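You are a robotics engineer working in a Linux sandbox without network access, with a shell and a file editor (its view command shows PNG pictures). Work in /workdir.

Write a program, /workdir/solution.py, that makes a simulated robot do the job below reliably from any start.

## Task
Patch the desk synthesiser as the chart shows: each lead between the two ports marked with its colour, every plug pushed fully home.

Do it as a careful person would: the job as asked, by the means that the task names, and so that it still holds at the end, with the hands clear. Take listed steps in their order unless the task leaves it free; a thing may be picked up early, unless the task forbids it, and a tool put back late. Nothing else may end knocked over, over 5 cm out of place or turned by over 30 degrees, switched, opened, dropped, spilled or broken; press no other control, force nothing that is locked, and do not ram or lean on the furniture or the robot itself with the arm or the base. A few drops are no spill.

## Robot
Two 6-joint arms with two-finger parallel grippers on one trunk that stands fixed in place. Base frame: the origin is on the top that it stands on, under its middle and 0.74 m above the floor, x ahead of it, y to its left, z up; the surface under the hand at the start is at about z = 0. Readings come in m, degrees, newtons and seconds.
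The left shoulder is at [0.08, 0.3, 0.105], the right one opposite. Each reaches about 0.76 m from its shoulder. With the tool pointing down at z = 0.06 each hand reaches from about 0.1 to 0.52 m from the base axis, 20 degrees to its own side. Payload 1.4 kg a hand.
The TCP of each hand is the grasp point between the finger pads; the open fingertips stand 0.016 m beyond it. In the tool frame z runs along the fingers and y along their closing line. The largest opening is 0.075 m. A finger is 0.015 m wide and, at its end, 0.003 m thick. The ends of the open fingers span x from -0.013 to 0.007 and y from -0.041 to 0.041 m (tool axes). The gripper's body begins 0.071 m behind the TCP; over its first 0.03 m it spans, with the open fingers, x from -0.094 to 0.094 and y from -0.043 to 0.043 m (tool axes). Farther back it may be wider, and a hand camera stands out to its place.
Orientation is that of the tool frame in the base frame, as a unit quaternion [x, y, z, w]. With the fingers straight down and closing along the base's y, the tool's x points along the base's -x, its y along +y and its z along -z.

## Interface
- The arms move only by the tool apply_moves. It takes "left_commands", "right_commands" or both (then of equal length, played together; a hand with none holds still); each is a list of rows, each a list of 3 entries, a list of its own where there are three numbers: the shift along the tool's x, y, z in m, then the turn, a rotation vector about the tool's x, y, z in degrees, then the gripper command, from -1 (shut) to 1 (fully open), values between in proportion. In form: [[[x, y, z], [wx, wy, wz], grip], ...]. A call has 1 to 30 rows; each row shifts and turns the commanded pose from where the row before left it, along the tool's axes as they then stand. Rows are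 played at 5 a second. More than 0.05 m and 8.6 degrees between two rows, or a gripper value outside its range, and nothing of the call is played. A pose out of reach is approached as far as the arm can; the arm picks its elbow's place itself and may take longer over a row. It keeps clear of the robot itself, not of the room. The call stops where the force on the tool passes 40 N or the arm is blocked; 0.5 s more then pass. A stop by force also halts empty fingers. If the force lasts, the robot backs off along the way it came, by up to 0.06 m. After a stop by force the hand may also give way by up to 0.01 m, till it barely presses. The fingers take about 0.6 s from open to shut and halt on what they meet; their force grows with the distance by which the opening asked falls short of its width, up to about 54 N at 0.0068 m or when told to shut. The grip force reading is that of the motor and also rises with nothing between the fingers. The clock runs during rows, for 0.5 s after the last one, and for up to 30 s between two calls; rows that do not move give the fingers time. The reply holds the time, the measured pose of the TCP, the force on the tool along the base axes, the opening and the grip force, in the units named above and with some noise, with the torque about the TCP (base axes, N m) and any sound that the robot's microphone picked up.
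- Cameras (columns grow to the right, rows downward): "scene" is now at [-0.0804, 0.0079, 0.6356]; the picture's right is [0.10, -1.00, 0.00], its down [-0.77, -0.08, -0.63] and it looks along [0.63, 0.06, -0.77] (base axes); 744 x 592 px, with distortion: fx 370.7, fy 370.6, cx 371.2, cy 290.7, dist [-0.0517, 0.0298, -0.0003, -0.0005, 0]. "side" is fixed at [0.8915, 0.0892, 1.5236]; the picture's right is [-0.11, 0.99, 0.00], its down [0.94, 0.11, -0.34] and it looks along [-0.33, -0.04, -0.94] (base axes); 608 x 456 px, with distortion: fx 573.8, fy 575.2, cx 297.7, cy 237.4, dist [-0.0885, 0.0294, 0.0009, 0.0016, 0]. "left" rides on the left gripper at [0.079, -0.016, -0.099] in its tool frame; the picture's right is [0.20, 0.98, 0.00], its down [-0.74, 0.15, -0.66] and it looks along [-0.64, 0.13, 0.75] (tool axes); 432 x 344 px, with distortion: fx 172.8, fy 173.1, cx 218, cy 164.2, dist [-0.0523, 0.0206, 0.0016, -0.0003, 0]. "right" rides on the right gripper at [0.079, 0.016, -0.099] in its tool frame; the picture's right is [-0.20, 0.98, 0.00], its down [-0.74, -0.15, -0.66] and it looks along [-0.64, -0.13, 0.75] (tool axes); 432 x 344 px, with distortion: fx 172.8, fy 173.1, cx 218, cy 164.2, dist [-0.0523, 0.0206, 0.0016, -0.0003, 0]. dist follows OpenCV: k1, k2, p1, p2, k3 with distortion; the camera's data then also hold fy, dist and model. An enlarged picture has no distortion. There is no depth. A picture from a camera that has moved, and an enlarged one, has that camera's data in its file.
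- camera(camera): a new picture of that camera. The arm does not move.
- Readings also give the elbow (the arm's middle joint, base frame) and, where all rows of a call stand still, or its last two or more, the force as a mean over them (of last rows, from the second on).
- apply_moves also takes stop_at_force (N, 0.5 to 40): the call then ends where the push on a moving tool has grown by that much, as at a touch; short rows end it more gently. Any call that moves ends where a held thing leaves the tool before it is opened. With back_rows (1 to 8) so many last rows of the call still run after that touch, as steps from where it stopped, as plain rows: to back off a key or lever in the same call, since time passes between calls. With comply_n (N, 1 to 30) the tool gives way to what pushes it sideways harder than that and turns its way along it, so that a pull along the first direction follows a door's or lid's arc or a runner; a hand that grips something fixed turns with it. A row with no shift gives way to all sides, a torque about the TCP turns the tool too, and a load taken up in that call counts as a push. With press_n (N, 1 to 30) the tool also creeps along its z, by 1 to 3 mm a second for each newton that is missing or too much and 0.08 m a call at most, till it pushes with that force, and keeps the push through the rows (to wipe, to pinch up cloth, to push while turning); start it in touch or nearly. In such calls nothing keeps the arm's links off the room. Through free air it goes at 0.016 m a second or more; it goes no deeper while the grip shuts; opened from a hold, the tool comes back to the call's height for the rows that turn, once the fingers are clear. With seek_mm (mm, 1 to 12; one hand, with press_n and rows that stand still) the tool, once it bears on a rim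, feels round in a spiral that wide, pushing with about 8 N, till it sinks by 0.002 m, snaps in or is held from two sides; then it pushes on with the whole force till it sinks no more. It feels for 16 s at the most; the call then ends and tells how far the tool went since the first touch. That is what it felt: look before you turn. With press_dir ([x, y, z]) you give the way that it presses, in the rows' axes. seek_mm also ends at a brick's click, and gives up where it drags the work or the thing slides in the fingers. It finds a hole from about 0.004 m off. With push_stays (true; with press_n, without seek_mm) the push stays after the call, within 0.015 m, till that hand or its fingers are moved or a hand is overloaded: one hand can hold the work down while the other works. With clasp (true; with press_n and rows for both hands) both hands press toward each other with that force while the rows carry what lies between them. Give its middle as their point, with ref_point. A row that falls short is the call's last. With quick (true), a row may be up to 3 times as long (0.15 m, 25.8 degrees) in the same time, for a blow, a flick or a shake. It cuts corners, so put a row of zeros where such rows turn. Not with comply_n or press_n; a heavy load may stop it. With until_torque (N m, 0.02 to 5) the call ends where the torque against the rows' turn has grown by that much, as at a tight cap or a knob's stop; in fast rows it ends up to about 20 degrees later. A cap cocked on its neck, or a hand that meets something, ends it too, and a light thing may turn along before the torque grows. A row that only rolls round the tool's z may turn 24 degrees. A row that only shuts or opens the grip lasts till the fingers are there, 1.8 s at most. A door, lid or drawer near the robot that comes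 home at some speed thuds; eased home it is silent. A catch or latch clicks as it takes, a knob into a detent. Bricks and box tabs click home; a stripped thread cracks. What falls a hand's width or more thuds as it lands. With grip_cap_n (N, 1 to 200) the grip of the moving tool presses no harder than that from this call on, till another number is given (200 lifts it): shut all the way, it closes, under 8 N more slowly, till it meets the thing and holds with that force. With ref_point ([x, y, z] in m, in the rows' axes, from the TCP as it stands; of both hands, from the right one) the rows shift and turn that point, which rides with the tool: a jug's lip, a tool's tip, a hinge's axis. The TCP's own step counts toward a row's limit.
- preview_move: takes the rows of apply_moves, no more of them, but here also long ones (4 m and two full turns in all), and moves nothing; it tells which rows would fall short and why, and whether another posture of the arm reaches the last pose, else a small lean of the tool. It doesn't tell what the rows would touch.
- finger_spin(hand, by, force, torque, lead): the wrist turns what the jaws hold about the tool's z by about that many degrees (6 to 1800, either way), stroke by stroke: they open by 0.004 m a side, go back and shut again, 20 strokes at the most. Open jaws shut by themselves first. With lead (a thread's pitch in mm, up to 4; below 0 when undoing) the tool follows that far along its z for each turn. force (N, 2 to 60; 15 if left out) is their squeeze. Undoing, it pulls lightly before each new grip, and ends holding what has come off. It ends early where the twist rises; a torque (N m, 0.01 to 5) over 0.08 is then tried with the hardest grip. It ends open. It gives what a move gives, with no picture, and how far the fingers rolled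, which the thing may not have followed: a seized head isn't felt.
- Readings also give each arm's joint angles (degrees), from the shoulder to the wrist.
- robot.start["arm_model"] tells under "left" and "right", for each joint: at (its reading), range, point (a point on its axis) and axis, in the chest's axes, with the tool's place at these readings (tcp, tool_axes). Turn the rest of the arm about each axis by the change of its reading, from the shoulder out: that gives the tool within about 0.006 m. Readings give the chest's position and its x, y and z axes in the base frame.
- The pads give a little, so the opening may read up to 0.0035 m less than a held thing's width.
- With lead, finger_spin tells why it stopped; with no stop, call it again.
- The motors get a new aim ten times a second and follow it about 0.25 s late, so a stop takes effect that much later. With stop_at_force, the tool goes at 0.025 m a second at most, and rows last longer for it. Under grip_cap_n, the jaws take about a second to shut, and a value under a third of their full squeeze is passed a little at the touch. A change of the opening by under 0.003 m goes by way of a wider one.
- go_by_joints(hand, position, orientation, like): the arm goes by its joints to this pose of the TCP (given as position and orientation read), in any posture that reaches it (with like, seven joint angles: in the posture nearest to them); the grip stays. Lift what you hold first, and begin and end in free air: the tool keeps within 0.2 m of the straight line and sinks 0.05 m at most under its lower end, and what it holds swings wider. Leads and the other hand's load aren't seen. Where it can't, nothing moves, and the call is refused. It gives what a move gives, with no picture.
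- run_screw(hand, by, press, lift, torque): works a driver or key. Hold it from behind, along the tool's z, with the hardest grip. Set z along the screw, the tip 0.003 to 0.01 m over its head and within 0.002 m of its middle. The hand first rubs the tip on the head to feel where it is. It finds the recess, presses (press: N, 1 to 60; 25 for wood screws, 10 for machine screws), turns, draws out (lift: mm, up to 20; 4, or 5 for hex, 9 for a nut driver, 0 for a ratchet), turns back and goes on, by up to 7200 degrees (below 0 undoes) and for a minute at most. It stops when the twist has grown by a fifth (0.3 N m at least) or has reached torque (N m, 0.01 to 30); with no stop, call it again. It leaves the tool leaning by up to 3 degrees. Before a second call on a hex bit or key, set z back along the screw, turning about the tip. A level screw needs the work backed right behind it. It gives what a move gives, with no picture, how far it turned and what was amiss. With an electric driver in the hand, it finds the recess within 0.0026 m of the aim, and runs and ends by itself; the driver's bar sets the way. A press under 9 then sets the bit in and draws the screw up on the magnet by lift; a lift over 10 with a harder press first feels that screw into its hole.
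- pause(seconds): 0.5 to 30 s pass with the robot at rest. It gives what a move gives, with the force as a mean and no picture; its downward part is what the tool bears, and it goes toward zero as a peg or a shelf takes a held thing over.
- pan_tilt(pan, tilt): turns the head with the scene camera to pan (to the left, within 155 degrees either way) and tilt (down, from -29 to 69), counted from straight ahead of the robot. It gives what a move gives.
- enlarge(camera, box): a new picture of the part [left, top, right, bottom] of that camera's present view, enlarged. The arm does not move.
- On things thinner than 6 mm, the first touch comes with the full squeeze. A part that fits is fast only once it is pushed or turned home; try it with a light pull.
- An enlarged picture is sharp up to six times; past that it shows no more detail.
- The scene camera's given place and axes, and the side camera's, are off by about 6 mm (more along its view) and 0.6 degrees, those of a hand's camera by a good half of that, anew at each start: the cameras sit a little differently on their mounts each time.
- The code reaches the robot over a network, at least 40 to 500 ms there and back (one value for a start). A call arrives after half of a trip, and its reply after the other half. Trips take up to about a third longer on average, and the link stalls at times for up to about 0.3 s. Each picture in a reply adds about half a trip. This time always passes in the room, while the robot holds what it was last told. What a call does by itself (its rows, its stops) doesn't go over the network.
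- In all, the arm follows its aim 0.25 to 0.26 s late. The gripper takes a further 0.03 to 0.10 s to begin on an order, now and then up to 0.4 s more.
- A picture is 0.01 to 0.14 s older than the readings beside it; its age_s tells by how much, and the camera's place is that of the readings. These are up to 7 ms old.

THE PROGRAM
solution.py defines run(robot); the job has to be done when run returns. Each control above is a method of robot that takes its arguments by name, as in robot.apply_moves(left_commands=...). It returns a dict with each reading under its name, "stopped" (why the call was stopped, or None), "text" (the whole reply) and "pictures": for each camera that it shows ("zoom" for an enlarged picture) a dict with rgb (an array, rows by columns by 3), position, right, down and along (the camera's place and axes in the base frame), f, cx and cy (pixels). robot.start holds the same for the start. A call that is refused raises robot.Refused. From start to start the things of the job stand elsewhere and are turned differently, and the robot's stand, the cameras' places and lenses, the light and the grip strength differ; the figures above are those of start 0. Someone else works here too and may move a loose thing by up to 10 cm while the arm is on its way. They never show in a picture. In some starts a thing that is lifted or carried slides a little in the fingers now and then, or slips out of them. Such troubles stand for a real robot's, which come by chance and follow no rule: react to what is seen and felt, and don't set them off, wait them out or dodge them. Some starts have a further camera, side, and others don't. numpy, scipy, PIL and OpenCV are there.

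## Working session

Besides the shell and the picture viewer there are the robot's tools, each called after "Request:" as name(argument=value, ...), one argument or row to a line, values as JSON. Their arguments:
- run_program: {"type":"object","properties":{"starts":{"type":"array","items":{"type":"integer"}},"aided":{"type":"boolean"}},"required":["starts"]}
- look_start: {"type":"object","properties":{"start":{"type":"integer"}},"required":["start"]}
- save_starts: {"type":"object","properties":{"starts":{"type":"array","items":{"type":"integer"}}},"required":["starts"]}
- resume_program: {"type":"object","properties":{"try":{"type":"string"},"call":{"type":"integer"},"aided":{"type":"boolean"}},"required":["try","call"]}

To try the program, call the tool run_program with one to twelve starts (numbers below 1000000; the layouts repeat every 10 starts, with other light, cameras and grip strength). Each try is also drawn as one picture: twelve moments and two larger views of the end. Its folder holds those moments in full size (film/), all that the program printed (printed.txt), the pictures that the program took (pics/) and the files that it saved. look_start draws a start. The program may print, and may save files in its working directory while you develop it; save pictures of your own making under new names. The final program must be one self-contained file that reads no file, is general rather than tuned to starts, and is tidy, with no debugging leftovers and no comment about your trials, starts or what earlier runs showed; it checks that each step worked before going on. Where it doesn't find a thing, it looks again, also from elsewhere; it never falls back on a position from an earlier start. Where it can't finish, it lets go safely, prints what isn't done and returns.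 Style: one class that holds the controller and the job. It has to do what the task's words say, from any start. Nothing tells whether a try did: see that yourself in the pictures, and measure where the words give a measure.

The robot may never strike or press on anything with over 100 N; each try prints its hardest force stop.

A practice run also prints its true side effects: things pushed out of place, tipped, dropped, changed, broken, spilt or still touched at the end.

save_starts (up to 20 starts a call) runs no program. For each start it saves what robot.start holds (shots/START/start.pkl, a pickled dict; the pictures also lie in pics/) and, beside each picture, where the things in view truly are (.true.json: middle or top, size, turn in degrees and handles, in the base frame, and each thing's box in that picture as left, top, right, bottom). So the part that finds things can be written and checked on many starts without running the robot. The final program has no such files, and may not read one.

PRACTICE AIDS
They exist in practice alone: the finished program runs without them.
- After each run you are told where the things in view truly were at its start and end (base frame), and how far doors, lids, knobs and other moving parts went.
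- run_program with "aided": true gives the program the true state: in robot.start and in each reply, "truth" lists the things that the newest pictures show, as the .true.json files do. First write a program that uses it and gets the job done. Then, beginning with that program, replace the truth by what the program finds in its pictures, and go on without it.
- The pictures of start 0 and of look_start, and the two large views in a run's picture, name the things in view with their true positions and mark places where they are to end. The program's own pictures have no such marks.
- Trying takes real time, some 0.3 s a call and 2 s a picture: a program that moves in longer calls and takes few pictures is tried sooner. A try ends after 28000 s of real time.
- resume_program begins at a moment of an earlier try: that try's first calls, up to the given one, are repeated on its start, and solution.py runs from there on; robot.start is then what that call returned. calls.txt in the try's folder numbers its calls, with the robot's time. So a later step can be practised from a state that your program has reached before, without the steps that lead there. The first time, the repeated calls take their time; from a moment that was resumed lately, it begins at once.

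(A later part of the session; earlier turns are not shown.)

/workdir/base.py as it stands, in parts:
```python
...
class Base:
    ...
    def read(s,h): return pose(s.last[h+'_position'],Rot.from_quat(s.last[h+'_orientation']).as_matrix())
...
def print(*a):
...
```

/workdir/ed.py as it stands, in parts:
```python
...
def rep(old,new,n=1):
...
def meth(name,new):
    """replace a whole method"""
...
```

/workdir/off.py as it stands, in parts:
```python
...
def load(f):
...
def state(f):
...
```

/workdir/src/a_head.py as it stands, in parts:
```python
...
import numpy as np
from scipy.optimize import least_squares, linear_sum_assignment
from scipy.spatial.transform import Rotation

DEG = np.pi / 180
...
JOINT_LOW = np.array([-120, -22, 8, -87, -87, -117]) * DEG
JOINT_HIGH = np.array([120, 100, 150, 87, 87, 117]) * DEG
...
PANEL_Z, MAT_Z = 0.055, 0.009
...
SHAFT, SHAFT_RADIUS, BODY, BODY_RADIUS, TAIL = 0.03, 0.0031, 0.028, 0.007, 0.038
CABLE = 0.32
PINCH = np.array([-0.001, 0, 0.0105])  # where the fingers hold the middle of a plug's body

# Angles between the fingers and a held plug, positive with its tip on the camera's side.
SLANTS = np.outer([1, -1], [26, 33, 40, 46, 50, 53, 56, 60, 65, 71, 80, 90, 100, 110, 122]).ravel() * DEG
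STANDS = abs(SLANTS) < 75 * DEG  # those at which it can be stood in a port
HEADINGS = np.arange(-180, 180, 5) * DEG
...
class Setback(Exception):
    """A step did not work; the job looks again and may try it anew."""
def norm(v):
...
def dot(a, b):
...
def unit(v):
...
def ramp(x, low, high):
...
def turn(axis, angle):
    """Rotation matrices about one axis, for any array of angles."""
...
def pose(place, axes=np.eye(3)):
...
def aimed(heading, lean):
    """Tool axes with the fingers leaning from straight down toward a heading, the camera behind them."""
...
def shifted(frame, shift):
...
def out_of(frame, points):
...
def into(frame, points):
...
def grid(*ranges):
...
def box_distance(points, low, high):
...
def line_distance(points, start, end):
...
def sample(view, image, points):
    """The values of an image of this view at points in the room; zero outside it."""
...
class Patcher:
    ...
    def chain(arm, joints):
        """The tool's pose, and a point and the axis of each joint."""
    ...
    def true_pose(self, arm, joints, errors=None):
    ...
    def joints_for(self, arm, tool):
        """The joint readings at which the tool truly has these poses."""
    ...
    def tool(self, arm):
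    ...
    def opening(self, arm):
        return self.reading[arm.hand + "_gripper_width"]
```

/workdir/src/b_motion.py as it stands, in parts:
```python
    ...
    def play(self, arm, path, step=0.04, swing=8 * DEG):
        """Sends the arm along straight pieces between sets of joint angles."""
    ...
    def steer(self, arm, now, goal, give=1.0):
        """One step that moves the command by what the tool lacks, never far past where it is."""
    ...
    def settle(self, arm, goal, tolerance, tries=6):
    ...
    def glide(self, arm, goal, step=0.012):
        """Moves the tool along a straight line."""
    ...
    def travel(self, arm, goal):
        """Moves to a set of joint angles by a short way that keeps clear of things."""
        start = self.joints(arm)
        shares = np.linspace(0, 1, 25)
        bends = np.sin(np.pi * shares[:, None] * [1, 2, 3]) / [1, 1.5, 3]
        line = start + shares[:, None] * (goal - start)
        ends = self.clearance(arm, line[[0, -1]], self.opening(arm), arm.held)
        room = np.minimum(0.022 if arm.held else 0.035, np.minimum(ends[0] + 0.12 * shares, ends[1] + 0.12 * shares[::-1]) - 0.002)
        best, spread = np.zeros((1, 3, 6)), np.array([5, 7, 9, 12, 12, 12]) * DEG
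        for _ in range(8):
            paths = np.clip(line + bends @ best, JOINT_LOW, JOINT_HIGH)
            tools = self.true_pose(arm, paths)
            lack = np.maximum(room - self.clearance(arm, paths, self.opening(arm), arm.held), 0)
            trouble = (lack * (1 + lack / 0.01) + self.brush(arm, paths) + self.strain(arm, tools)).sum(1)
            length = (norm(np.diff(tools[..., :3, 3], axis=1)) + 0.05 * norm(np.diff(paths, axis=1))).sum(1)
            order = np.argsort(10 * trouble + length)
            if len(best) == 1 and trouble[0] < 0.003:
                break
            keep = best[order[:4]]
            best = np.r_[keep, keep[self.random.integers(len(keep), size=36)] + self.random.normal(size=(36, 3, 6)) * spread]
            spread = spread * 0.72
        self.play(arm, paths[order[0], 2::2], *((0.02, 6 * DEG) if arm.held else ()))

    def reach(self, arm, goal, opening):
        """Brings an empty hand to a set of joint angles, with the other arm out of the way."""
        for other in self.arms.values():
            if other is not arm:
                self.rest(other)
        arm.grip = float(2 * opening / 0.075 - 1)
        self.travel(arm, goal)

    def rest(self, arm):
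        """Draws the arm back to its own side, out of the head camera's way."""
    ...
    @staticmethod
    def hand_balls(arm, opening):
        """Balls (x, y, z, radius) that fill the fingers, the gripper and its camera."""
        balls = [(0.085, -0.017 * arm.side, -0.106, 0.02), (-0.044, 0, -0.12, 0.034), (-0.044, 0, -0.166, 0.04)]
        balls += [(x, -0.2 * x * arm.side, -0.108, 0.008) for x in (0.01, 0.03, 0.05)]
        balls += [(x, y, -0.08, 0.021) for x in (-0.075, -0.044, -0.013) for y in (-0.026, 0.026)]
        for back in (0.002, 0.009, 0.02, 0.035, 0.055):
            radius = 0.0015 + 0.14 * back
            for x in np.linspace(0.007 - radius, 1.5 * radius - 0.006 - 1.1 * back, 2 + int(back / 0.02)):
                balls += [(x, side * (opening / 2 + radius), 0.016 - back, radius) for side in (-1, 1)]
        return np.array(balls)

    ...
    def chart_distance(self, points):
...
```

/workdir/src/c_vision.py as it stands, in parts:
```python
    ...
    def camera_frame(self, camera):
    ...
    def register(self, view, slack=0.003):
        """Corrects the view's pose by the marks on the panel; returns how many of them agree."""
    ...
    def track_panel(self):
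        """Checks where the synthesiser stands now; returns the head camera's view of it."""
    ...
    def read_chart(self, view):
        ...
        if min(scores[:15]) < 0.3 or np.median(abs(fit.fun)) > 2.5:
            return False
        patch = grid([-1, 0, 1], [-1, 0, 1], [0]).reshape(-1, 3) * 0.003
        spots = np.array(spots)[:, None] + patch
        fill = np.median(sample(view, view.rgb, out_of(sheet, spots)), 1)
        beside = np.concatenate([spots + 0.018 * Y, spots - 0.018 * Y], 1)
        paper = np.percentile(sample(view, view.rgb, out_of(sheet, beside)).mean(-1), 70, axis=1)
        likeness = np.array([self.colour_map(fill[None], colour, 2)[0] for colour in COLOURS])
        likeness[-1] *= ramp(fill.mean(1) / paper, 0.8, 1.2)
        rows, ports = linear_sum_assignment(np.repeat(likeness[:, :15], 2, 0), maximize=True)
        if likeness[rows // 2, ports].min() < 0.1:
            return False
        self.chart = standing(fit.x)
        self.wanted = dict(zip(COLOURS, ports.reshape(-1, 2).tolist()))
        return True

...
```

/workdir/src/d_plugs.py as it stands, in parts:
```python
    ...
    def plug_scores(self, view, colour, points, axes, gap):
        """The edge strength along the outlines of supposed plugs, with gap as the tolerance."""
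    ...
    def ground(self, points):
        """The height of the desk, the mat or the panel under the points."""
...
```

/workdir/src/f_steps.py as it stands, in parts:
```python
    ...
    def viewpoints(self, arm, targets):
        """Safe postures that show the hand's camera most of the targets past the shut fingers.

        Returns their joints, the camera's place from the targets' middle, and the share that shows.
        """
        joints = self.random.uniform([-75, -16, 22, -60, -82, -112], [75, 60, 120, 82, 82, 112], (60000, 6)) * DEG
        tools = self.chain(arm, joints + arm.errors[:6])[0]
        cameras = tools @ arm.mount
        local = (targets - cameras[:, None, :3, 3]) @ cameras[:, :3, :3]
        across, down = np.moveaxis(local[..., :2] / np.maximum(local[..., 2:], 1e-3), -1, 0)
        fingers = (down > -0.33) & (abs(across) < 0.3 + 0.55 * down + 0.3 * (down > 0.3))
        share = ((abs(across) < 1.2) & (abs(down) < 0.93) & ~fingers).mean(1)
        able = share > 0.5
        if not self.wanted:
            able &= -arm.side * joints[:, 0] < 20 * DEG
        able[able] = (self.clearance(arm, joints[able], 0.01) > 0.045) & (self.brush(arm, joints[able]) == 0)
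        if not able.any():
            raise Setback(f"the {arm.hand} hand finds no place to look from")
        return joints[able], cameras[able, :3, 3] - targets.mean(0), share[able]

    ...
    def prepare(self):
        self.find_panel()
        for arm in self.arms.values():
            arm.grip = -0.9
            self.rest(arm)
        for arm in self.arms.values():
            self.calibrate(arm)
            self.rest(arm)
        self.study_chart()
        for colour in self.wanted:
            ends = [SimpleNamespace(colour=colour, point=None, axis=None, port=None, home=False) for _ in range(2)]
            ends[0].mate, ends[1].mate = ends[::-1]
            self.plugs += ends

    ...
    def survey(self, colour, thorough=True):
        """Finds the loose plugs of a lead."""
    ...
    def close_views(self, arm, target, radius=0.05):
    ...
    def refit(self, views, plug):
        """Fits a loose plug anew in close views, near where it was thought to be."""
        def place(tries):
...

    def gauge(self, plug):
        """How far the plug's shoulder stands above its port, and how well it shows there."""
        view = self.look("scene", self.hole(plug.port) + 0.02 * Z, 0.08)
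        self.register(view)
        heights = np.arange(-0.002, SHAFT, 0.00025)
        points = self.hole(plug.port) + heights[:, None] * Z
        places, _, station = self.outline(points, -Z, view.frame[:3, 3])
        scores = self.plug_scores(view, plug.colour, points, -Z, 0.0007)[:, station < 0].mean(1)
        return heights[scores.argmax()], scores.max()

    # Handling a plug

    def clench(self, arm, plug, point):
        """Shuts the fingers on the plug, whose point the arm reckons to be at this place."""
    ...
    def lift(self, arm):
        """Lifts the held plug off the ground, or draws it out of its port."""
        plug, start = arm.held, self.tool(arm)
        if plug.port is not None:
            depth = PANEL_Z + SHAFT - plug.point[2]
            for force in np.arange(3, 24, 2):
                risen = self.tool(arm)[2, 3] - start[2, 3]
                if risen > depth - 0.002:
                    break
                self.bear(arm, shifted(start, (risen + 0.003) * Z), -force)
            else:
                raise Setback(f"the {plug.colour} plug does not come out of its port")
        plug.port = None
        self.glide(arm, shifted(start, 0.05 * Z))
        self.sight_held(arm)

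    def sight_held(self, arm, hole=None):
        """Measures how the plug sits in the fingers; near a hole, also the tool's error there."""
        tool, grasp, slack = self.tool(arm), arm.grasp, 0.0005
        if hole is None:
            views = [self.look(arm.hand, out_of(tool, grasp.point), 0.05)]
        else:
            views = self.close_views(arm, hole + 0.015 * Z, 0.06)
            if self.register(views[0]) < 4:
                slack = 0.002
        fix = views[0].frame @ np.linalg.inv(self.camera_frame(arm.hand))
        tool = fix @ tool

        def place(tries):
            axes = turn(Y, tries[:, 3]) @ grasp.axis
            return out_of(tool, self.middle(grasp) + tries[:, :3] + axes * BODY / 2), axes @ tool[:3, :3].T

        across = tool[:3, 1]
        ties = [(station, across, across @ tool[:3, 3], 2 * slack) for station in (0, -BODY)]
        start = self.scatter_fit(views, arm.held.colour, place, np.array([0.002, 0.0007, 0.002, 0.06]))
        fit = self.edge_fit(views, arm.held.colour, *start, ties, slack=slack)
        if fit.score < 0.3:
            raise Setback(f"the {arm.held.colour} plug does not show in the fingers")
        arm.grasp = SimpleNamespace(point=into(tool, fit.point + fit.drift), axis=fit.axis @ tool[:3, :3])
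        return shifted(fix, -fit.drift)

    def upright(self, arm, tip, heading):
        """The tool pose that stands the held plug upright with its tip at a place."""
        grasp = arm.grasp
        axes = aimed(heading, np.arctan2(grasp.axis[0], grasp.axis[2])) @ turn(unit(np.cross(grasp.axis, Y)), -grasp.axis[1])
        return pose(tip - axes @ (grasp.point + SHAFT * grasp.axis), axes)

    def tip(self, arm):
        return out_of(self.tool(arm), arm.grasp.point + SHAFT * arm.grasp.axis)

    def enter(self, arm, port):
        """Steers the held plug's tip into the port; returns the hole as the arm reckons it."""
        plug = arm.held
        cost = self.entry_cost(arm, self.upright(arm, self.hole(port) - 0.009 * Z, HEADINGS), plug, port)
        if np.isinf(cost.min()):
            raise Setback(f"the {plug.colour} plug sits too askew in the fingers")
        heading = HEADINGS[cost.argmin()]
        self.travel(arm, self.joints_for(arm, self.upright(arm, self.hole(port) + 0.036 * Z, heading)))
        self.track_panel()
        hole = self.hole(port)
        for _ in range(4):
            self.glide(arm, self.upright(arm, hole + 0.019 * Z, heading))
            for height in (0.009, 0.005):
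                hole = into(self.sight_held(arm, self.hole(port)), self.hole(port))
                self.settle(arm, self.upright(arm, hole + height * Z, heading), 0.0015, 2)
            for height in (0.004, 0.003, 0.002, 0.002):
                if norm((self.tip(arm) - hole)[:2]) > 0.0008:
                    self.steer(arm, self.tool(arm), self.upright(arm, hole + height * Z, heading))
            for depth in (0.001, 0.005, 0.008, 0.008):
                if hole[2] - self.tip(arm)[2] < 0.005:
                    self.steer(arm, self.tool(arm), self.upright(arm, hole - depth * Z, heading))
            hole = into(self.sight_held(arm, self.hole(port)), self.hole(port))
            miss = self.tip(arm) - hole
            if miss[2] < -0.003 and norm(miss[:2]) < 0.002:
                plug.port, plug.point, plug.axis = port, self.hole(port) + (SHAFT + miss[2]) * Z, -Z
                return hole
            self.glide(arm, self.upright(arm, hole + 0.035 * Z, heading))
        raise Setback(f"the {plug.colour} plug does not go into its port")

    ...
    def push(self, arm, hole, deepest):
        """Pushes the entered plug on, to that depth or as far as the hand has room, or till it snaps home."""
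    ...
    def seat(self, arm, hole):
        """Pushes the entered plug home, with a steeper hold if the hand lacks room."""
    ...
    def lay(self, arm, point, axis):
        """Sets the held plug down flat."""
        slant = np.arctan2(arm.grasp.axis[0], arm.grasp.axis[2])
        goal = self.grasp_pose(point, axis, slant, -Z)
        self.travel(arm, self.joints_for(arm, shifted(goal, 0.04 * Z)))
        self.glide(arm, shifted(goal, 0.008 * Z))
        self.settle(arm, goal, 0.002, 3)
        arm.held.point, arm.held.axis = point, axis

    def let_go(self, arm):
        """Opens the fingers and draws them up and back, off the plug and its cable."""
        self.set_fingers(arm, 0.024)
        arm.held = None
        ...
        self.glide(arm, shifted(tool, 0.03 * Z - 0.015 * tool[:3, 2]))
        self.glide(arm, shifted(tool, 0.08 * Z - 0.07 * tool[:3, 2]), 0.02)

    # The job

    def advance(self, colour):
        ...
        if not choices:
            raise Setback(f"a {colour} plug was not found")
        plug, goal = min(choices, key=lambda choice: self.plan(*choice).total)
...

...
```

View /workdir/tmp/o.png

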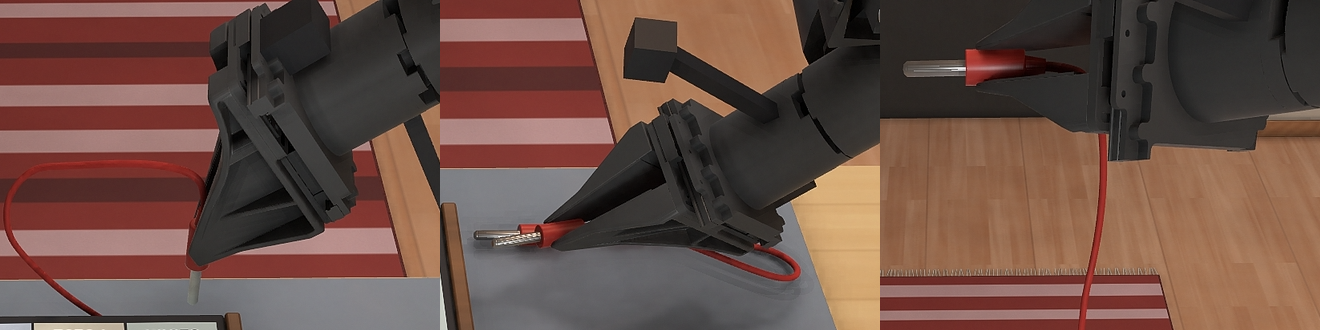

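```bash
cd /workdir && python3 - <<'E'
from off import *
ims=[]
for st in (0,1):
    f=sorted(glob.glob(f'runs/016_start{st}/fits/*chart*'))[-1]
    P,kind,vs,args,truth=load(f); v=vs[0]
    xs,ys=np.arange(-0.305,0,0.0006),np.arange(-0.21,0.21,0.0006)
    ims.append((sample(v,v.rgb,out_of(P.chart,grid(xs,ys,[0])[:,:,0]))[...,::-1]*255).astype('u1'))
cv2.imwrite('tmp/o.png',np.hstack(ims))
E
```

```text
(no output)
```

View /workdir/tmp/o.png

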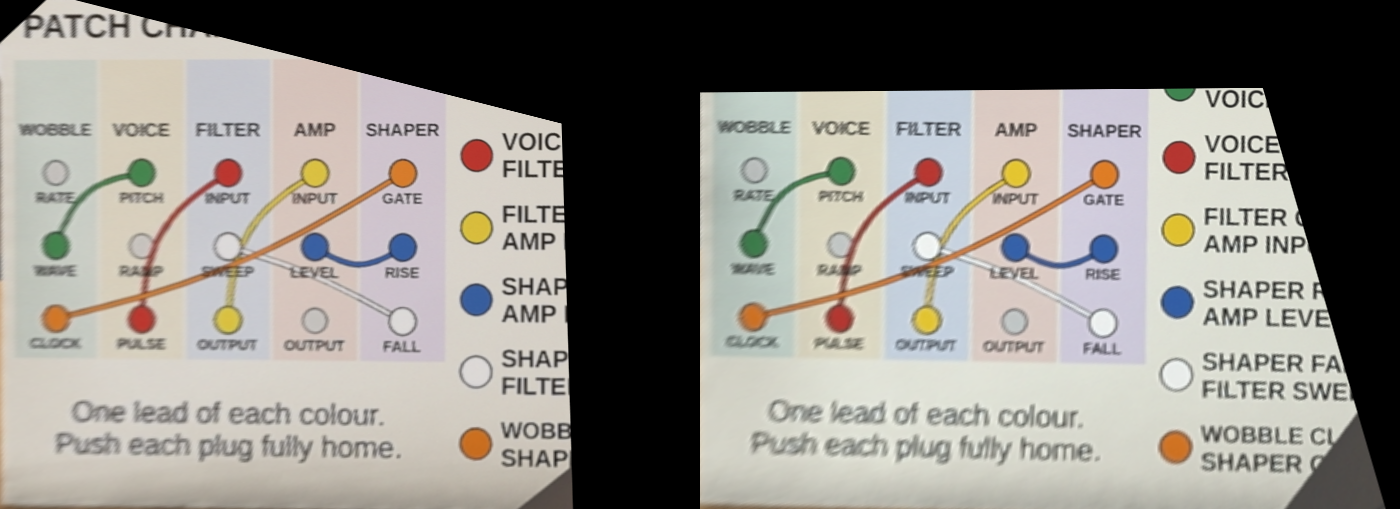

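```bash
cd /workdir && cp -r src src_v1 && cat > src/e_plan.py <<'E'
    # Choosing postures

    @staticmethod
    def grasp_pose(point, axis, slant, approach):
        """The tool pose that holds a plug from the approach direction, its axis slant off the fingers."""
        sin, cos = np.sin(slant)[..., None], np.cos(slant)[..., None]
        x, z = sin * axis - cos * np.sign(sin) * approach, cos * axis + abs(sin) * approach
        axes = np.stack([x, np.cross(z, x), z], -1)
        return pose(point - axis * BODY / 2 - axes @ PINCH, axes)

    @staticmethod
    def approaches(axis, angles):
        """Directions square to a plug: round a standing one, or to either side of straight down."""
        first = X if axis[2] < -0.9 else -Z
        return turn(-axis, angles) @ unit(first - (first @ axis) * axis)

    @staticmethod
    def slant(arm):
        return np.arctan2(arm.grasp.axis[0], arm.grasp.axis[2])

    def upright(self, arm, tip, heading):
        """The tool pose that stands the held plug upright with its tip at a place."""
        grasp = arm.grasp
        axes = aimed(heading, self.slant(arm)) @ turn(unit(np.cross(grasp.axis, Y)), -grasp.axis[1])
        return pose(tip - axes @ (grasp.point + SHAFT * grasp.axis), axes)

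    def awkwardness(self, arm, tools, skip):
        """A cost of tool poses for nearness to joint limits and to things; infinite if impossible."""
        joints = self.joints_for(arm, tools)
        raised = self.joints_for(arm, shifted(tools, 0.045 * Z))
        margin = np.minimum(np.minimum(joints, raised) - JOINT_LOW, JOINT_HIGH - np.maximum(joints, raised))
        margin = (margin * [1, 1, 0.4, 1, 1, 1]).min(-1)
        cost = np.full(margin.shape, np.inf)
        able = margin > 3 * DEG
        gap = self.clearance(arm, joints[able], 0.026, skip, working=True)
        brush = np.maximum(self.brush(arm, joints[able]), self.brush(arm, raised[able]))
        cost[able] = (2 * ramp(margin[able], 14 * DEG, 3 * DEG) ** 2 + 3 * ramp(gap, 0.014, 0.003) ** 2 + 1000 * brush
                      + 20 * self.tangle(tools[able], skip) + np.where((gap < 0.003) | (brush > 0.006), np.inf, 0))
        return cost

    def pick_options(self, arm, plug):
        """For each slant, the cost and the approach angle of the best way to take the plug."""
        standing = plug.axis[2] < -0.9
        reach = 180 if standing else 20 + 100 * plug.axis[2] ** 2
        angles = np.linspace(-reach, reach, 73 if standing else 11) * DEG
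        tools = self.grasp_pose(plug.point, plug.axis, SLANTS[:, None], self.approaches(plug.axis, angles))
        cost = self.awkwardness(arm, tools, plug) + 20 * tools[..., 2, 1] ** 2
        return cost.min(1), angles[cost.argmin(1)]

    def entry_cost(self, arm, tools, plug, port):
        """The cost of tool poses at a port, where the hand keeps to its side and the head camera sees past it."""
        sight = unit((self.hole(port) - self.camera_frame("scene")[:3, 3])[:2])
        facing = unit(tools[..., :2, 2])
        return (self.awkwardness(arm, tools, plug) + 2 * (facing @ sight) ** 2
                + np.where(facing[..., 1] * arm.side > 0, np.inf, 0))

    def entry_options(self, arm, plug, port):
        """For each slant, the cost of the best way to start the plug into the port."""
        approaches = self.approaches(-Z, -arm.side * HEADINGS[HEADINGS > 0])
        tools = self.grasp_pose(self.hole(port) + 0.018 * Z, -Z, SLANTS[STANDS, None], approaches)
        cost = np.full(len(SLANTS), np.inf)
        cost[STANDS] = self.entry_cost(arm, tools, plug, port).min(1) + 1.5 * abs(SLANTS[STANDS] - 40 * DEG)
        return cost

    def next_ports(self, plug):
        """The plug's own port, and the free ones where it may wait for another hand, with the cost from there on."""
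        taken = {each.port for each in self.plugs} | {plug.mate.goal}
        anchors = PORTS[list({plug.mate.goal, plug.mate.port} - {None})]
        last = [self.entry_options(arm, plug, plug.goal) for arm in self.arms.values()]
        onward = {port: 3 + 3 * norm(PORTS[port] - PORTS[plug.goal])
                  + min((self.entry_options(arm, plug, port) + cost).min() for arm, cost in zip(self.arms.values(), last))
                  for port in range(len(PORTS)) if port not in taken and norm(PORTS[port] - anchors).max() < SPAN}
        return {**onward, plug.goal: 0}

    def port_routes(self, plug):
        """Ways for a held plug into a port: each has an arm, the port and a cost for each slant."""
        return [SimpleNamespace(arm=arm, port=port, cost=self.entry_options(arm, plug, port) + onward)
                for port, onward in self.next_ports(plug).items() for arm in self.arms.values()]

    def lay_places(self, plug, near):
        """Points and axes for the plug to lie at on free, level ground, and a cost for each."""
        x, y, heading = grid(np.arange(0.26, 0.56, 0.04), np.arange(-0.6, 0.61, 0.04), HEADINGS[::4]).reshape(-1, 3).T
        points, axes = np.c_[x, y, 0 * x], turn(Z, heading) @ X
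        bed = points[:, None] + np.linspace(-0.2, 0.04, 9)[:, None] * axes[:, None]
        heights = self.ground(bed[:, 5:, None] + 0.02 * np.array([X, -X, Y, -Y]))
        points[:, 2] = heights.max((1, 2)) + BODY_RADIUS
        able = (np.ptp(heights, axis=(1, 2)) == 0) & (points[:, 2] < PANEL_Z)
        cost = 10 * norm((points - near)[:, :2])
        if plug.mate.port is None:
            able &= self.ground(bed).max(1) < PANEL_Z
            cost -= axes @ plug.axis
        else:
            bed, away = bed[:, 5:], points - plug.mate.point
            able &= norm(away) < SPAN - 0.04
            cost -= dot(axes, unit(away))
        able &= (abs(into(self.mat, bed)[..., :2] + [0.3, 0]) < [0.44, 0.6]).all((1, 2)) & (self.chart_distance(bed).min(1) > 0.04)
        for other in self.plugs:
            if other.colour != plug.colour and other.point is not None and other.port is None:
                cost += 5 * ramp(line_distance(bed, other.point + SHAFT * other.axis, other.point - 0.18 * other.axis).min(1), 0.07, 0.02)
        best = np.flatnonzero(able)[np.argsort(cost[able])[:400]]
        return points[best], axes[best], cost[best]

    def lay_routes(self, arm, plug, routes):
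        """Ways to lay the plug down anew, so that it can be taken for a port even if it swings a little."""
        points, axes, onward = self.lay_places(plug, plug.point)
        costs = [self.awkwardness(arm, self.grasp_pose(points[:, None], (axes @ turn(Z, swing))[:, None], SLANTS, -Z), plug)
                 for swing in (0, -25 * DEG, 25 * DEG)]
        entries = np.min([route.cost for route in routes if route.arm is arm], 0)
        onward = 8 + onward + (costs[0] + entries).min(1) + sum(np.minimum((cost + entries).min(1), 6) for cost in costs[1:])
        return [SimpleNamespace(arm=arm, port=None, point=points[i], axis=axes[i], cost=costs[0][i] + onward[i])
                for i in np.flatnonzero(np.isfinite(onward))]

    def plan(self, plug):
        """The cheapest way to take the plug and bring it to its port, or nearer to that."""
        taking = {hand: self.pick_options(arm, plug) for hand, arm in self.arms.items()}

        def costs(route):
            return route.cost + taking[route.arm.hand][0]

        routes = self.port_routes(plug)
        if plug.port is None and min(costs(route).min() for route in routes) > 8:
            routes += self.lay_routes(self.arms[min(taking, key=lambda hand: taking[hand][0].min())], plug, routes)
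        best = min(routes, key=lambda route: costs(route).min())
        choice = costs(best).argmin()
        best.total, best.slant, best.angle = costs(best)[choice], SLANTS[choice], taking[best.arm.hand][1][choice]
        return best

    def lead_order(self):
        """The leads in the order in which the hands reach least over finished ones."""
        def covered(early, late):
            loop = np.linspace(*PORTS[self.wanted[early]], 9)
            return sum(ramp(line_distance(loop, port, port + 0.16 * side * Y), 0.07, 0.02).sum()
                       for port, side in zip(PORTS[sorted(self.wanted[late])], (-1, 1)))

        cover = {pair: covered(*pair) for pair in itertools.permutations(self.wanted, 2)}
        return min(itertools.permutations(self.wanted), key=lambda order: sum(map(cover.get, itertools.combinations(order, 2))))

E
cat > p1.py <<'E'
from ed import *
rep('CABLE = 0.32\n','SPAN = 0.265  # how far apart the tails of a lead may be without straining it\nDROP, SETBACK = 0.322, 0.079  # a plug hangs this far below and behind its mate, held level\nALOFT = 0.15  # a tip this high above the panel clears the loops of finished leads\n')
rep('SETBACK','TRAIL')
rep('''SLANTS = np.outer([1, -1], [26, 33, 40, 46, 50, 53, 56, 60, 65, 71, 80, 90, 100, 110, 122]).ravel() * DEG
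STANDS = abs(SLANTS) < 75 * DEG''','''SLANTS = np.array([33, 40, 46, 50, 53, 56, 60, 65, 75, 90, 105, 120, -60, -75, -90, -105, -120]) * DEG
STANDS = (SLANTS > 0) & (SLANTS < 70 * DEG)''')
meth('clearance','''
    def clearance(self, arm, joints, opening, skip=None, working=False):
        """The least gap between the hand and other things; working fingers may come nearer to the ground."""
        tools, balls = self.true_pose(arm, joints), self.hand_balls(arm, opening, arm.held and not working)
        points = (balls[:, :3] @ np.swapaxes(tools[..., :3, :3], -1, -2) + tools[..., None, :3, 3]).astype("f4")
        local = into(self.synth, points)
        gaps = np.minimum(points[..., 2], box_distance(into(self.mat, points), [-0.18, -0.405, -1], [0.163, 0.405, -0.046]))
        gaps = np.minimum(gaps, box_distance(local, [-0.128, -0.15, -1], [0.08, 0.15, 0]))
        if working:
            gaps = gaps + 0.008 * ramp(balls[:, 2], -0.07, -0.01)
        else:
            other = self.other(arm)
            links = self.chain(other, self.joints(other))[1]
            gaps = np.minimum(gaps, np.minimum(line_distance(points, *links[2:4]), line_distance(points, *links[3:5])) - 0.06)
            bulk = self.hand_balls(other, self.opening(other), other.held)
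            apart = cdist(points.reshape(-1, 3), out_of(self.tool(other), bulk[:, :3])) - bulk[:, 3]
            gaps = np.minimum(gaps, apart.min(1).reshape(gaps.shape) - 0.01)
        mirrored = np.dstack([local[..., 0], abs(local[..., 1]), local[..., 2]]).reshape(local.shape)
        gaps = np.minimum(gaps, box_distance(mirrored, [-0.132, 0.15, -1], [0.084, 0.162, 0.004]))
        gaps = np.minimum(gaps, box_distance(mirrored, [-0.114, -1, -1], [-0.094, 0.126, 0.017]))
        gaps = np.minimum(gaps, self.chart_distance(points) - (0 if self.wanted else 0.035))
        gaps = np.minimum(gaps, norm(points[..., :2] - arm.base[:2]) - 0.12)
        for plug in self.plugs:
            if plug is not skip and plug.point is not None and not self.holder(plug):
                gaps = np.minimum(gaps, line_distance(points, plug.point + 0.023 * plug.axis,
                                                      plug.point - TAIL * plug.axis) - BODY_RADIUS)
        return (gaps - balls[:, 3]).min(-1)
''')
rep('''    def hand_balls(arm, opening):
        """Balls (x, y, z, radius) that fill the fingers, the gripper and its camera."""''','''    def hand_balls(arm, opening, laden):
        """Balls (x, y, z, radius) that fill the fingers, the gripper, its camera and a held plug."""''')
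rep('''        return np.array(balls)''','''        if laden:
            balls += [(*arm.grasp.point + t * arm.grasp.axis, 0.005) for t in (0, 0.013, 0.026)]
        return np.array(balls)''')
rep('from scipy.spatial.transform','from scipy.spatial.distance import cdist\nfrom scipy.spatial.transform')
meth('strain','''
    def tangle(self, tools, skip):
        """How deep the hand would reach into the loops of the other leads that stand in the panel."""
        points = np.swapaxes(tools @ np.array([[0, 0, 0.01, 1], [-0.01, 0, -0.04, 1], [0, 0, -0.09, 1], [0.085, 0, -0.106, 1]]).T, -1, -2)
        depth = 0
        for plug in self.plugs[::2]:
            if None not in (plug.port, plug.mate.port) and plug.colour != skip.colour:
                aside = line_distance(points[..., :2], plug.point[:2], plug.mate.point[:2])
                depth = depth + np.maximum(np.minimum(0.06 - aside, 0.24 - points[..., 2]), 0).mean(-1)
        return depth

    def span(self, arm, tools):
        """How far the held plug's tail would be from that of its mate, if that one is held or plugged in."""
        def tails(arm, tools):
            return (tools @ np.append(arm.grasp.point - (TAIL + 0.015) * arm.grasp.axis, 1))[..., :3]

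        other = self.other(arm)
        if arm.held and other.held:
            return norm(tails(arm, tools) - tails(other, self.tool(other)))
        if arm.held and arm.held.mate.port is not None:
            return norm(tails(arm, tools) - arm.held.mate.point - (TAIL + 0.015) * Z)
        return np.zeros(tools.shape[:-2])
''')
rep('''            trouble = (lack * (1 + lack / 0.01) + self.brush(arm, paths) + self.strain(arm, tools)).sum(1)
''','''            span = self.span(arm, tools)
            strain = np.maximum(span - max(SPAN, span[0, 0], span[0, -1]), 0)
            trouble = (lack * (1 + lack / 0.01) + 3 * self.brush(arm, paths) + strain).sum(1)
''')
rep("        shares = np.linspace(0, 1, 25)\n","        shares = (1 - np.cos(np.linspace(0, np.pi, 31))) / 2\n")
rep("self.play(arm, paths[order[0], 2::2], *((0.02, 6 * DEG) if arm.held else ()))","""if arm.held:
            self.play(arm, paths[order[0], 2::2], 0.02, 7 * DEG)
        else:
            self.play(arm, paths[order[0], 3::3])""")
meth('reach','''
    def reach(self, arm, goal, opening):
        """Brings an empty hand to a set of joint angles, with the other arm out of the way unless it holds a plug."""
        if not self.other(arm).held:
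            self.rest(self.other(arm))
        arm.grip = float(2 * opening / 0.075 - 1)
        self.travel(arm, goal)
''')
rep('''        return self.reading[arm.hand + "_gripper_width"]
''','''        return self.reading[arm.hand + "_gripper_width"]

    def other(self, arm):
        return next(each for each in self.arms.values() if each is not arm)

    def holder(self, plug):
        return next((arm for arm in self.arms.values() if arm.held is plug), None)
''')
rep("ramp(fill.mean(1) / paper, 0.8, 1.2)","ramp(fill.mean(1) / (paper + 0.001), 0.8, 1.2)")
rep("port=None, home=False)","port=None, goal=None, home=False)")
s=open('src/f_steps.py').read()
i=s.index('    # Handling a plug')
open('src/f_steps.py','w').write(s[:i])
open('src/g_hand.py','w').write(s[i:s.index('    # The job')])
import re
s=open('src/g_hand.py').read()
s=re.sub(r'    def upright\(.*?(?=    def tip)','',s,flags=re.S); open('src/g_hand.py','w').write(s)
meth('take','''
    def take(self, plug):
        """Looks at a lying or standing plug from close by and grips it; returns the plan for it."""
        drift, arm = 0, None
        for _ in range(4):
            plan = self.plan(plug)
            if np.isinf(plan.total):
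                raise Setback(f"a {plug.colour} plug lies where no hand can take it")
            grasp = self.grasp_pose(plug.point + drift, plug.axis, plan.slant, self.approaches(plug.axis, plan.angle))
            back = Z if plug.port is None else -grasp[:3, 2]
            ready = self.joints_for(plan.arm, shifted(grasp, 0.04 * back))
            if arm is plan.arm and abs(ready - self.joints(arm)).max() < 12 * DEG:
                break
            arm = plan.arm
            if plug.point[2] < PANEL_Z - 0.005:
                self.reach(arm, ready, 0.027)
            else:
                self.reach(arm, self.joints_for(arm, shifted(grasp, 0.04 * back + 0.11 * Z)), 0.027)
                self.glide(arm, shifted(grasp, 0.04 * back), 0.02)
            views = self.close_views(arm, plug.point)
            if plug.port is None:
                fit = self.refit(views, plug)
                if fit.score < 0.35:
                    raise Setback(f"a {plug.colour} plug is no longer where it was")
                plug.point, plug.axis, drift = fit.point, fit.axis, fit.drift
            else:
                self.register(views[0])
                drift = out_of(self.camera_frame(arm.hand), into(views[0].frame, plug.point)) - plug.point
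        else:
            raise Setback(f"a {plug.colour} plug does not show clearly")
        self.glide(arm, shifted(grasp, 0.014 * back))
        self.steer(arm, self.tool(arm), shifted(grasp, 0.007 * back))
        self.settle(arm, grasp, 0.0015, 3)
        self.clench(arm, plug, plug.point + drift)
        plan.drift = drift
        return plan
''')
rep('''        plug.port = None
        self.glide(arm, shifted(start, 0.05 * Z))
        self.sight_held(arm)
''','''        plug.port = None
        self.glide(arm, self.raised(arm, start, 0.05, ALOFT if plug.point[2] > PANEL_Z else 0.05))
        self.sight_held(arm)

    def raised(self, arm, tool, least, most):
        """The tool pose moved up by as much, between least and most, as the held lead allows."""
        tools = shifted(tool, np.linspace(most, least, 12)[:, None] * Z)
        return tools[np.argmax(np.r_[self.span(arm, tools[:-1]) < SPAN, True])]

    def hang(self, arm, spot):
        """Holds the plug up level, so that its mate hangs at a spot above the panel."""
        axes = [turn(Z, yaw) @ Y * -arm.side for yaw in np.arange(-30, 31, 10) * DEG]
        tools = np.concatenate([self.grasp_pose(spot + DROP * Z + TRAIL * axis, axis, self.slant(arm),
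                                                self.approaches(axis, np.arange(-90, 91, 10) * DEG)) for axis in axes])
        cost = self.awkwardness(arm, tools, arm.held) + tools[:, 2, 1] ** 2 + (tools[:, 0, :3] @ arm.grasp.axis) ** 2
        if np.isinf(cost.min()):
            raise Setback(f"the {arm.held.colour} plug sits too askew in the fingers")
        joints = self.joints_for(arm, tools[cost.argmin()])
        if self.tool(arm)[2, 3] < 0.15:
            self.travel(arm, np.r_[self.joints(arm)[0], joints[1:]])
        self.travel(arm, joints)
        self.sight_held(arm)

    def catch(self, arm, plug, spot):
        """Grips the plug that hangs near the spot, once it has all but stopped swinging."""
        def grasp():
            approach = self.approaches(plug.axis, -arm.side * 90 * DEG)
            return self.grasp_pose(plug.point + drift, plug.axis, np.array(54 * DEG), approach)

        plug.point, plug.axis, drift = spot, -Z, 0
        self.reach(arm, self.joints_for(arm, shifted(grasp(), 0.07 * arm.side * Y)), 0.04)
        self.reading = self.robot.pause(seconds=10)
        views = self.close_views(arm, spot, 0.085)
        plug.point = self.spot_hanging(views, plug.colour, spot)
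        for back in (0.025, 0, 0, 0, 0, 0, 0):
            before, fit = self.middle(plug) + drift, self.refit(views, plug)
            if fit.score < 0.3 or fit.axis[2] > -0.9:
                raise Setback(f"the hanging {plug.colour} plug does not show")
            plug.point, plug.axis, drift = fit.point, fit.axis, fit.drift
            miss = into(self.tool(arm), self.middle(plug) + drift) - PINCH
            if not back and norm(self.middle(plug) + drift - before) > 0.004:
                self.reading = self.robot.pause(seconds=4)
            elif norm(miss * [1, 0.4, 1]) < 0.0035:
                return self.clench(arm, plug, plug.point + drift)
            goal = shifted(grasp(), (back - 0.001) * arm.side * Y)
            if norm(miss) > 0.012:
                self.glide(arm, goal)
            self.settle(arm, goal, 0.002 + back, 2)
            views = self.close_views(arm, plug.point)
        raise Setback(f"the hanging {plug.colour} plug does not keep still")

    def hover(self, arm, tip):
        """Holds the plug upright over a place, above the finished leads, from the hand's own side."""
        headings = -arm.side * np.arange(60, 121, 10) * DEG
        tools = self.upright(arm, np.append(tip[:2], PANEL_Z + ALOFT), headings)
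        cost = np.minimum(self.awkwardness(arm, tools, arm.held), 99) + np.cos(headings) ** 2
        self.travel(arm, self.joints_for(arm, tools[cost.argmin()]))
''')
rep('''        self.travel(arm, self.joints_for(arm, self.upright(arm, self.hole(port) + 0.036 * Z, heading)))
        self.track_panel()
        hole = self.hole(port)
''','''        self.travel(arm, self.joints_for(arm, self.raised(arm, self.upright(arm, self.hole(port), heading), 0.036, ALOFT)))
        with contextlib.suppress(Setback):
            self.track_panel()
        hole = self.hole(port)
''')
rep('''        slant = np.arctan2(arm.grasp.axis[0], arm.grasp.axis[2])
        goal = self.grasp_pose(point, axis, slant, -Z)''','''        goal = self.grasp_pose(point, axis, self.slant(arm), -Z)''')
rep('''        self.glide(arm, shifted(tool, 0.08 * Z - 0.07 * tool[:3, 2]), 0.02)''','''        self.glide(arm, shifted(tool, 0.14 * Z - 0.04 * tool[:3, 2]), 0.02)''')
rep('''    def gauge(self''','''    def spot_hanging(self, views, colour, spot):
        """The place near the spot at which an upright plug shows best in all the views."""
        offsets = np.arange(-0.048, 0.049, 0.004)
        points = spot + grid(offsets, offsets, offsets[3:-3])
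        scores = [self.plug_scores(view, colour, points, -Z, 0.003).mean(-1) for view in views]
        total = scores[0] * (0.2 + maximum_filter(scores[1], 5))
        return points[np.unravel_index(total.argmax(), total.shape)]

    def gauge(self''')
rep('from scipy.optimize','from scipy.ndimage import maximum_filter\nfrom scipy.optimize')
E
python3 p1.py; cat > src/h_job.py <<'E'
    # The job

    def port_for(self, arm):
        """The port that this hand, as it holds its plug, does best to put it in."""
        def cost(port):
            return onward[port] + self.entry_cost(arm, self.upright(arm, self.hole(port) - 0.009 * Z, HEADINGS), arm.held, port).min()

        onward = self.next_ports(arm.held)
        return min(onward, key=cost)

    def pick(self, colour):
        """Takes up the plug of the lead that is next in turn."""
        self.track_panel()
        self.survey(colour)
        ends = [plug for plug in self.plugs if plug.colour == colour]
        choices = ([plug for plug in ends if plug.port is None and plug.point is not None]
                   or [plug for plug in ends if plug.port is not None and not plug.home])
        if not choices:
            raise Setback(f"a {colour} plug was not found")
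        if all(plug.port is None for plug in ends):
            near, far = sorted(self.wanted[colour], reverse=bool(choices[0].point[1] > self.synth[1, 3]))
            for plug in ends:
                plug.goal = near
        plug = min(choices, key=lambda plug: self.plan(plug).total)
        plug.mate.goal = next(port for port in self.wanted[colour] if port != plug.goal)
        plan = self.take(plug)
        if plug.port == plug.goal:
            self.seat(plan.arm, self.hole(plug.goal) + plan.drift)
            return self.leave(plan.arm)
        self.lift(plan.arm)
        if plan.port is None:
            self.lay(plan.arm, plan.point, plan.axis)
            self.leave(plan.arm)

    def share(self, arm):
        """Lets the mate of the held plug hang, for the other hand to take it."""
        self.rest(self.other(arm))
        self.track_panel()
        middle = (self.hole(arm.held.goal) + self.hole(arm.held.mate.goal)) / 2
        spot = np.array([0.41, arm.side * np.clip(arm.side * middle[1], 0, 0.04), PANEL_Z + ALOFT + 0.045])
        self.hang(arm, spot)
        self.catch(self.other(arm), arm.held.mate, spot)
        self.sight_held(self.other(arm))

    def line_up(self):
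        """Brings both held plugs upright side by side, one of them over its port; returns that one's arm."""
        lower, upper = sorted(self.arms.values(), key=lambda arm: self.tip(arm)[2])
        self.hover(upper, self.tip(lower) + 0.11 * upper.side * Y)
        shifts = {hand: self.hole(self.port_for(arm)) - self.tip(arm) for hand, arm in self.arms.items()}
        first = min(shifts, key=lambda hand: abs(shifts[hand][1]))
        for arm in sorted(self.arms.values(), key=lambda arm: -arm.side * shifts[first][1]):
            self.hover(arm, self.tip(arm) + shifts[first])
        return self.arms[first]

    def insert(self, arm):
        """Puts the held plug home in its port, or part of the way into another one to wait there."""
        self.sight_held(arm)
        port = self.port_for(arm)
        hole = self.enter(arm, port)
        if port == arm.held.goal:
            self.seat(arm, hole)
        else:
            self.push(arm, hole, 0.02)
        self.leave(arm)

    def leave(self, arm):
        """Lets go of the plug, draws the arm back and checks how a plugged-in plug stands."""
        plug = arm.held
        self.let_go(arm)
        self.rest(arm)
        if plug.port is not None:
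            height, score = self.gauge(plug)
            if not plug.home:
                plug.point = self.hole(plug.port) + height * Z

    def advance(self, colour):
        """Does the next step with the lead, whichever that is for what the hands hold."""
        holding = [arm for arm in self.arms.values() if arm.held]
        if not holding:
            self.pick(colour)
        elif len(holding) == 2:
            self.insert(self.line_up())
        elif holding[0].held.mate.port is None:
            self.share(holding[0])
        else:
            self.insert(holding[0])

    def recover(self):
        """Notes which hands have lost their plug or need it no more, and draws these back."""
        for arm in self.arms.values():
            if arm.held and self.opening(arm) < 0.008:
                arm.held.point, arm.held.port, arm.held = None, None, None
            if not arm.held or arm.held.port is not None:
                if arm.grip < -0.95:
                    self.let_go(arm)
                self.rest(arm)

    def patch(self, order):
        for colour in order:
            for _ in range(12):
                if all(plug.home for plug in self.plugs if plug.colour == colour):
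                    break
                try:
                    self.advance(colour)
                except Setback as setback:
                    self.note(setback)
                    self.recover()

    def note(self, setback):
        print(setback)
E
cat > t8.py <<'E'
from off import *
np.set_printoptions(linewidth=200)
for st in (1,3,5):
    P=state(f'runs/016_start{st}/state_prep.pkl')
    for p in P.plugs:
        p.goal=None
        if p.colour=='white' and st!=5: p.point=None
    order=P.lead_order(); print(st,order)
    for c in order:
        ends=[p for p in P.plugs if p.colour==c]
        for p,g in zip(ends,sorted(P.wanted[c],reverse=c in('blue','white','orange'))): p.goal=g
        p=ends[0]; t0=time.time()
        if p.point is not None:
            r=P.plan(p); print('  ',c,p.point,p.axis.round(1),p.goal,r.arm.hand,r.port,round(r.slant/DEG),round(r.total,1),getattr(r,'point',''),getattr(r,'axis',''),'%.1fs'%(time.time()-t0))
        for p,h in zip(sorted(ends,key=lambda p:p.goal),('right','left')):
            on=P.next_ports(p); cs={k:P.entry_options(P.arms[h],p,k)[4]+v for k,v in on.items()}
            print('      ',c,h,p.goal,P.entry_options(P.arms[h],p,p.goal)[:8].round(1),[(k,float(round(cs[k],1))) for k in sorted(cs,key=cs.get)[:2]])
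        for p in ends: p.port,p.point,p.axis=p.goal,P.hole(p.goal),-Z
E
python3 t8.py
```

```text
1 ('blue', 'white', 'green', 'red', 'yellow', 'orange')
   blue [0.5213 0.2515 0.016 ] [ 0. -1.  0.] 13 left 13 60 3.4   0.5s
       blue right 10 [inf inf inf inf inf inf inf inf] [(4, 3.7), (3, 3.7)]
       blue left 13 [0.2 0.  0.2 0.3 0.3 0.4 0.5 0.7] [(13, 0.3), (12, 3.5)]
       white right 7 [inf inf inf 6.  4.6 4.3 inf inf] [(3, 4.1), (0, 4.3)]
       white left 14 [0.4 0.1 0.3 0.4 0.4 0.5 0.6 0.7] [(14, 0.4), (12, 3.9)]
   green [ 0.4337 -0.4936  0.007 ] [ 0.9 -0.3 -0. ] 1 right None -75 18.6 [ 0.34  -0.48   0.007] [0.9397 0.342  0.    ] 0.9s
       green right 1 [0.2 0.  0.2 0.3 0.3 0.4 0.5 0.7] [(1, 0.3), (0, 3.5)]
       green left 3 [0.3 0.1 0.2 0.4 0.5 1.3 1.6 1.9] [(3, 0.5), (0, 3.6)]
   red [ 0.53   -0.1642  0.016 ] [-0.  1.  0.] 5 right 5 53 2.5   0.4s
       red right 5 [inf 1.2 0.3 0.3 0.4 0.5 0.6 0.7] [(5, 0.4), (2, 4.1)]
       red left 6 [0.3 0.1 0.2 0.4 0.8 1.1 1.4 1.9] [(6, 0.8), (9, 3.8)]
   yellow [ 0.4102 -0.1667  0.016 ] [-0.  1.  0.] 8 right 0 53 7.2   0.3s
       yellow right 8 [inf inf inf inf 9.6 7.8 inf inf] [(0, 6.2), (4, 7.2)]
       yellow left 9 [0.3 0.1 0.2 0.4 0.4 0.5 0.6 0.8] [(9, 0.4), (12, 3.7)]
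   orange [0.3991 0.2485 0.0194] [-0.1 -1.   0.1] 12 left 12 65 1.8   0.2s
       orange right 2 [0.6 0.2 0.3 0.4 0.4 0.5 0.6 0.7] [(2, 0.4), (0, 4.0)]
       orange left 12 [0.3 0.1 0.2 0.3 0.4 0.5 0.6 0.7] [(12, 0.4), (11, 5.7)]
3 ('blue', 'white', 'green', 'red', 'yellow', 'orange')
   blue [0.5442 0.2255 0.016 ] [ 0. -1.  0.] 13 left 13 65 3.0   0.6s
       blue right 10 [inf inf inf inf 5.4 5.2 inf inf] [(3, 3.7), (4, 3.7)]
       blue left 13 [0.2 0.  0.2 0.3 0.3 0.4 0.5 0.7] [(13, 0.3), (12, 3.5)]
       white right 7 [inf 0.3 0.2 0.3 0.5 2.3 inf inf] [(7, 0.5), (4, 3.8)]
       white left 14 [0.4 0.1 0.3 0.4 0.4 0.5 0.6 0.7] [(14, 0.4), (12, 3.9)]
   green [ 0.3352 -0.5012  0.007 ] [ 0.8  0.5 -0. ] 1 right 1 53 1.3   0.4s
       green right 1 [0.2 0.  0.2 0.3 0.3 0.4 0.5 0.7] [(1, 0.3), (0, 3.5)]
       green left 3 [0.3 0.1 0.2 0.4 0.5 1.4 1.7 1.9] [(3, 0.5), (0, 3.7)]
   red [ 0.4986 -0.191   0.016 ] [-0.  1.  0.] 5 right 5 53 2.3   0.3s
       red right 5 [0.9 0.3 0.3 0.4 0.5 0.5 0.6 0.7] [(5, 0.5), (2, 4.1)]
       red left 6 [0.3 0.1 0.3 0.4 1.  1.2 1.5 1.9] [(6, 1.0), (9, 3.8)]
   yellow [ 0.4267 -0.1911  0.016 ] [-0.  1.  0.] 8 right 8 53 2.5   0.3s
       yellow right 8 [inf 4.  1.7 1.3 1.4 3.5 inf inf] [(8, 1.4), (2, 5.4)]
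       yellow left 9 [0.3 0.1 0.3 0.4 0.4 0.5 0.6 0.8] [(9, 0.4), (12, 3.7)]
   orange [0.3764 0.2246 0.016 ] [ 0. -1.  0.] 12 left 12 53 1.4   0.2s
       orange right 2 [0.6 0.2 0.3 0.4 0.4 0.5 0.6 0.7] [(2, 0.4), (0, 4.1)]
       orange left 12 [0.3 0.1 0.2 0.3 0.4 0.5 0.6 0.7] [(12, 0.4), (11, 5.6)]
5 ('blue', 'white', 'green', 'red', 'yellow', 'orange')
   blue [0.5552 0.1184 0.016 ] [ 0. -1.  0.] 13 left 13 53 1.3   0.6s
       blue right 10 [inf inf 4.3 1.9 0.6 2.1 inf inf] [(10, 0.6), (9, 3.5)]
       blue left 13 [0.2 0.  0.2 0.3 0.3 0.4 0.5 0.7] [(13, 0.3), (14, 3.5)]
   white [0.4361 0.3953 0.007 ] [ 1.  -0.1 -0. ] 14 left None -90 18.2 [0.38  0.44  0.007] [ 0.9397 -0.342   0.    ] 0.9s
       white right 7 [1.6 0.  0.2 0.3 0.4 2.1 5.4 inf] [(7, 0.4), (4, 3.6)]
       white left 14 [0.4 0.1 0.2 0.3 0.4 0.5 0.6 0.7] [(14, 0.4), (12, 3.9)]
   green [ 0.255  -0.5483  0.007 ] [ 0.9 -0.5 -0. ] 1 right None -75 17.9 [ 0.26  -0.56   0.007] [1. 0. 0.] 0.6s
       green right 1 [0.3 0.  0.2 0.3 0.3 0.4 0.5 0.7] [(1, 0.3), (0, 3.5)]
       green left 3 [1.8 0.3 0.4 0.5 0.6 1.7 2.  2.1] [(3, 0.6), (0, 3.9)]
   red [ 0.5022 -0.2974  0.016 ] [0. 1. 0.] 5 right 5 65 3.8   0.4s
       red right 5 [0.7 0.3 0.4 0.5 0.5 0.6 0.7 0.8] [(5, 0.5), (2, 4.2)]
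       red left 6 [0.4 0.2 0.3 0.5 1.  1.5 1.8 2. ] [(6, 1.0), (9, 4.0)]
   yellow [ 0.3819 -0.2956  0.016 ] [0. 1. 0.] 8 right 8 53 4.4   0.2s
       yellow right 8 [5.1 1.2 1.4 1.7 1.8 3.3 inf inf] [(8, 1.8), (0, 5.2)]
       yellow left 9 [0.3 0.2 0.3 0.4 0.5 0.5 0.6 0.8] [(9, 0.5), (12, 3.8)]
   orange [0.3865 0.1202 0.016 ] [-0. -1.  0.] 12 left 12 53 1.4   0.2s
       orange right 2 [0.7 0.3 0.3 0.4 0.5 0.5 0.6 0.7] [(2, 0.5), (0, 4.1)]
       orange left 12 [0.3 0.1 0.2 0.3 0.4 0.5 0.6 0.7] [(12, 0.4), (11, 5.8)]
```

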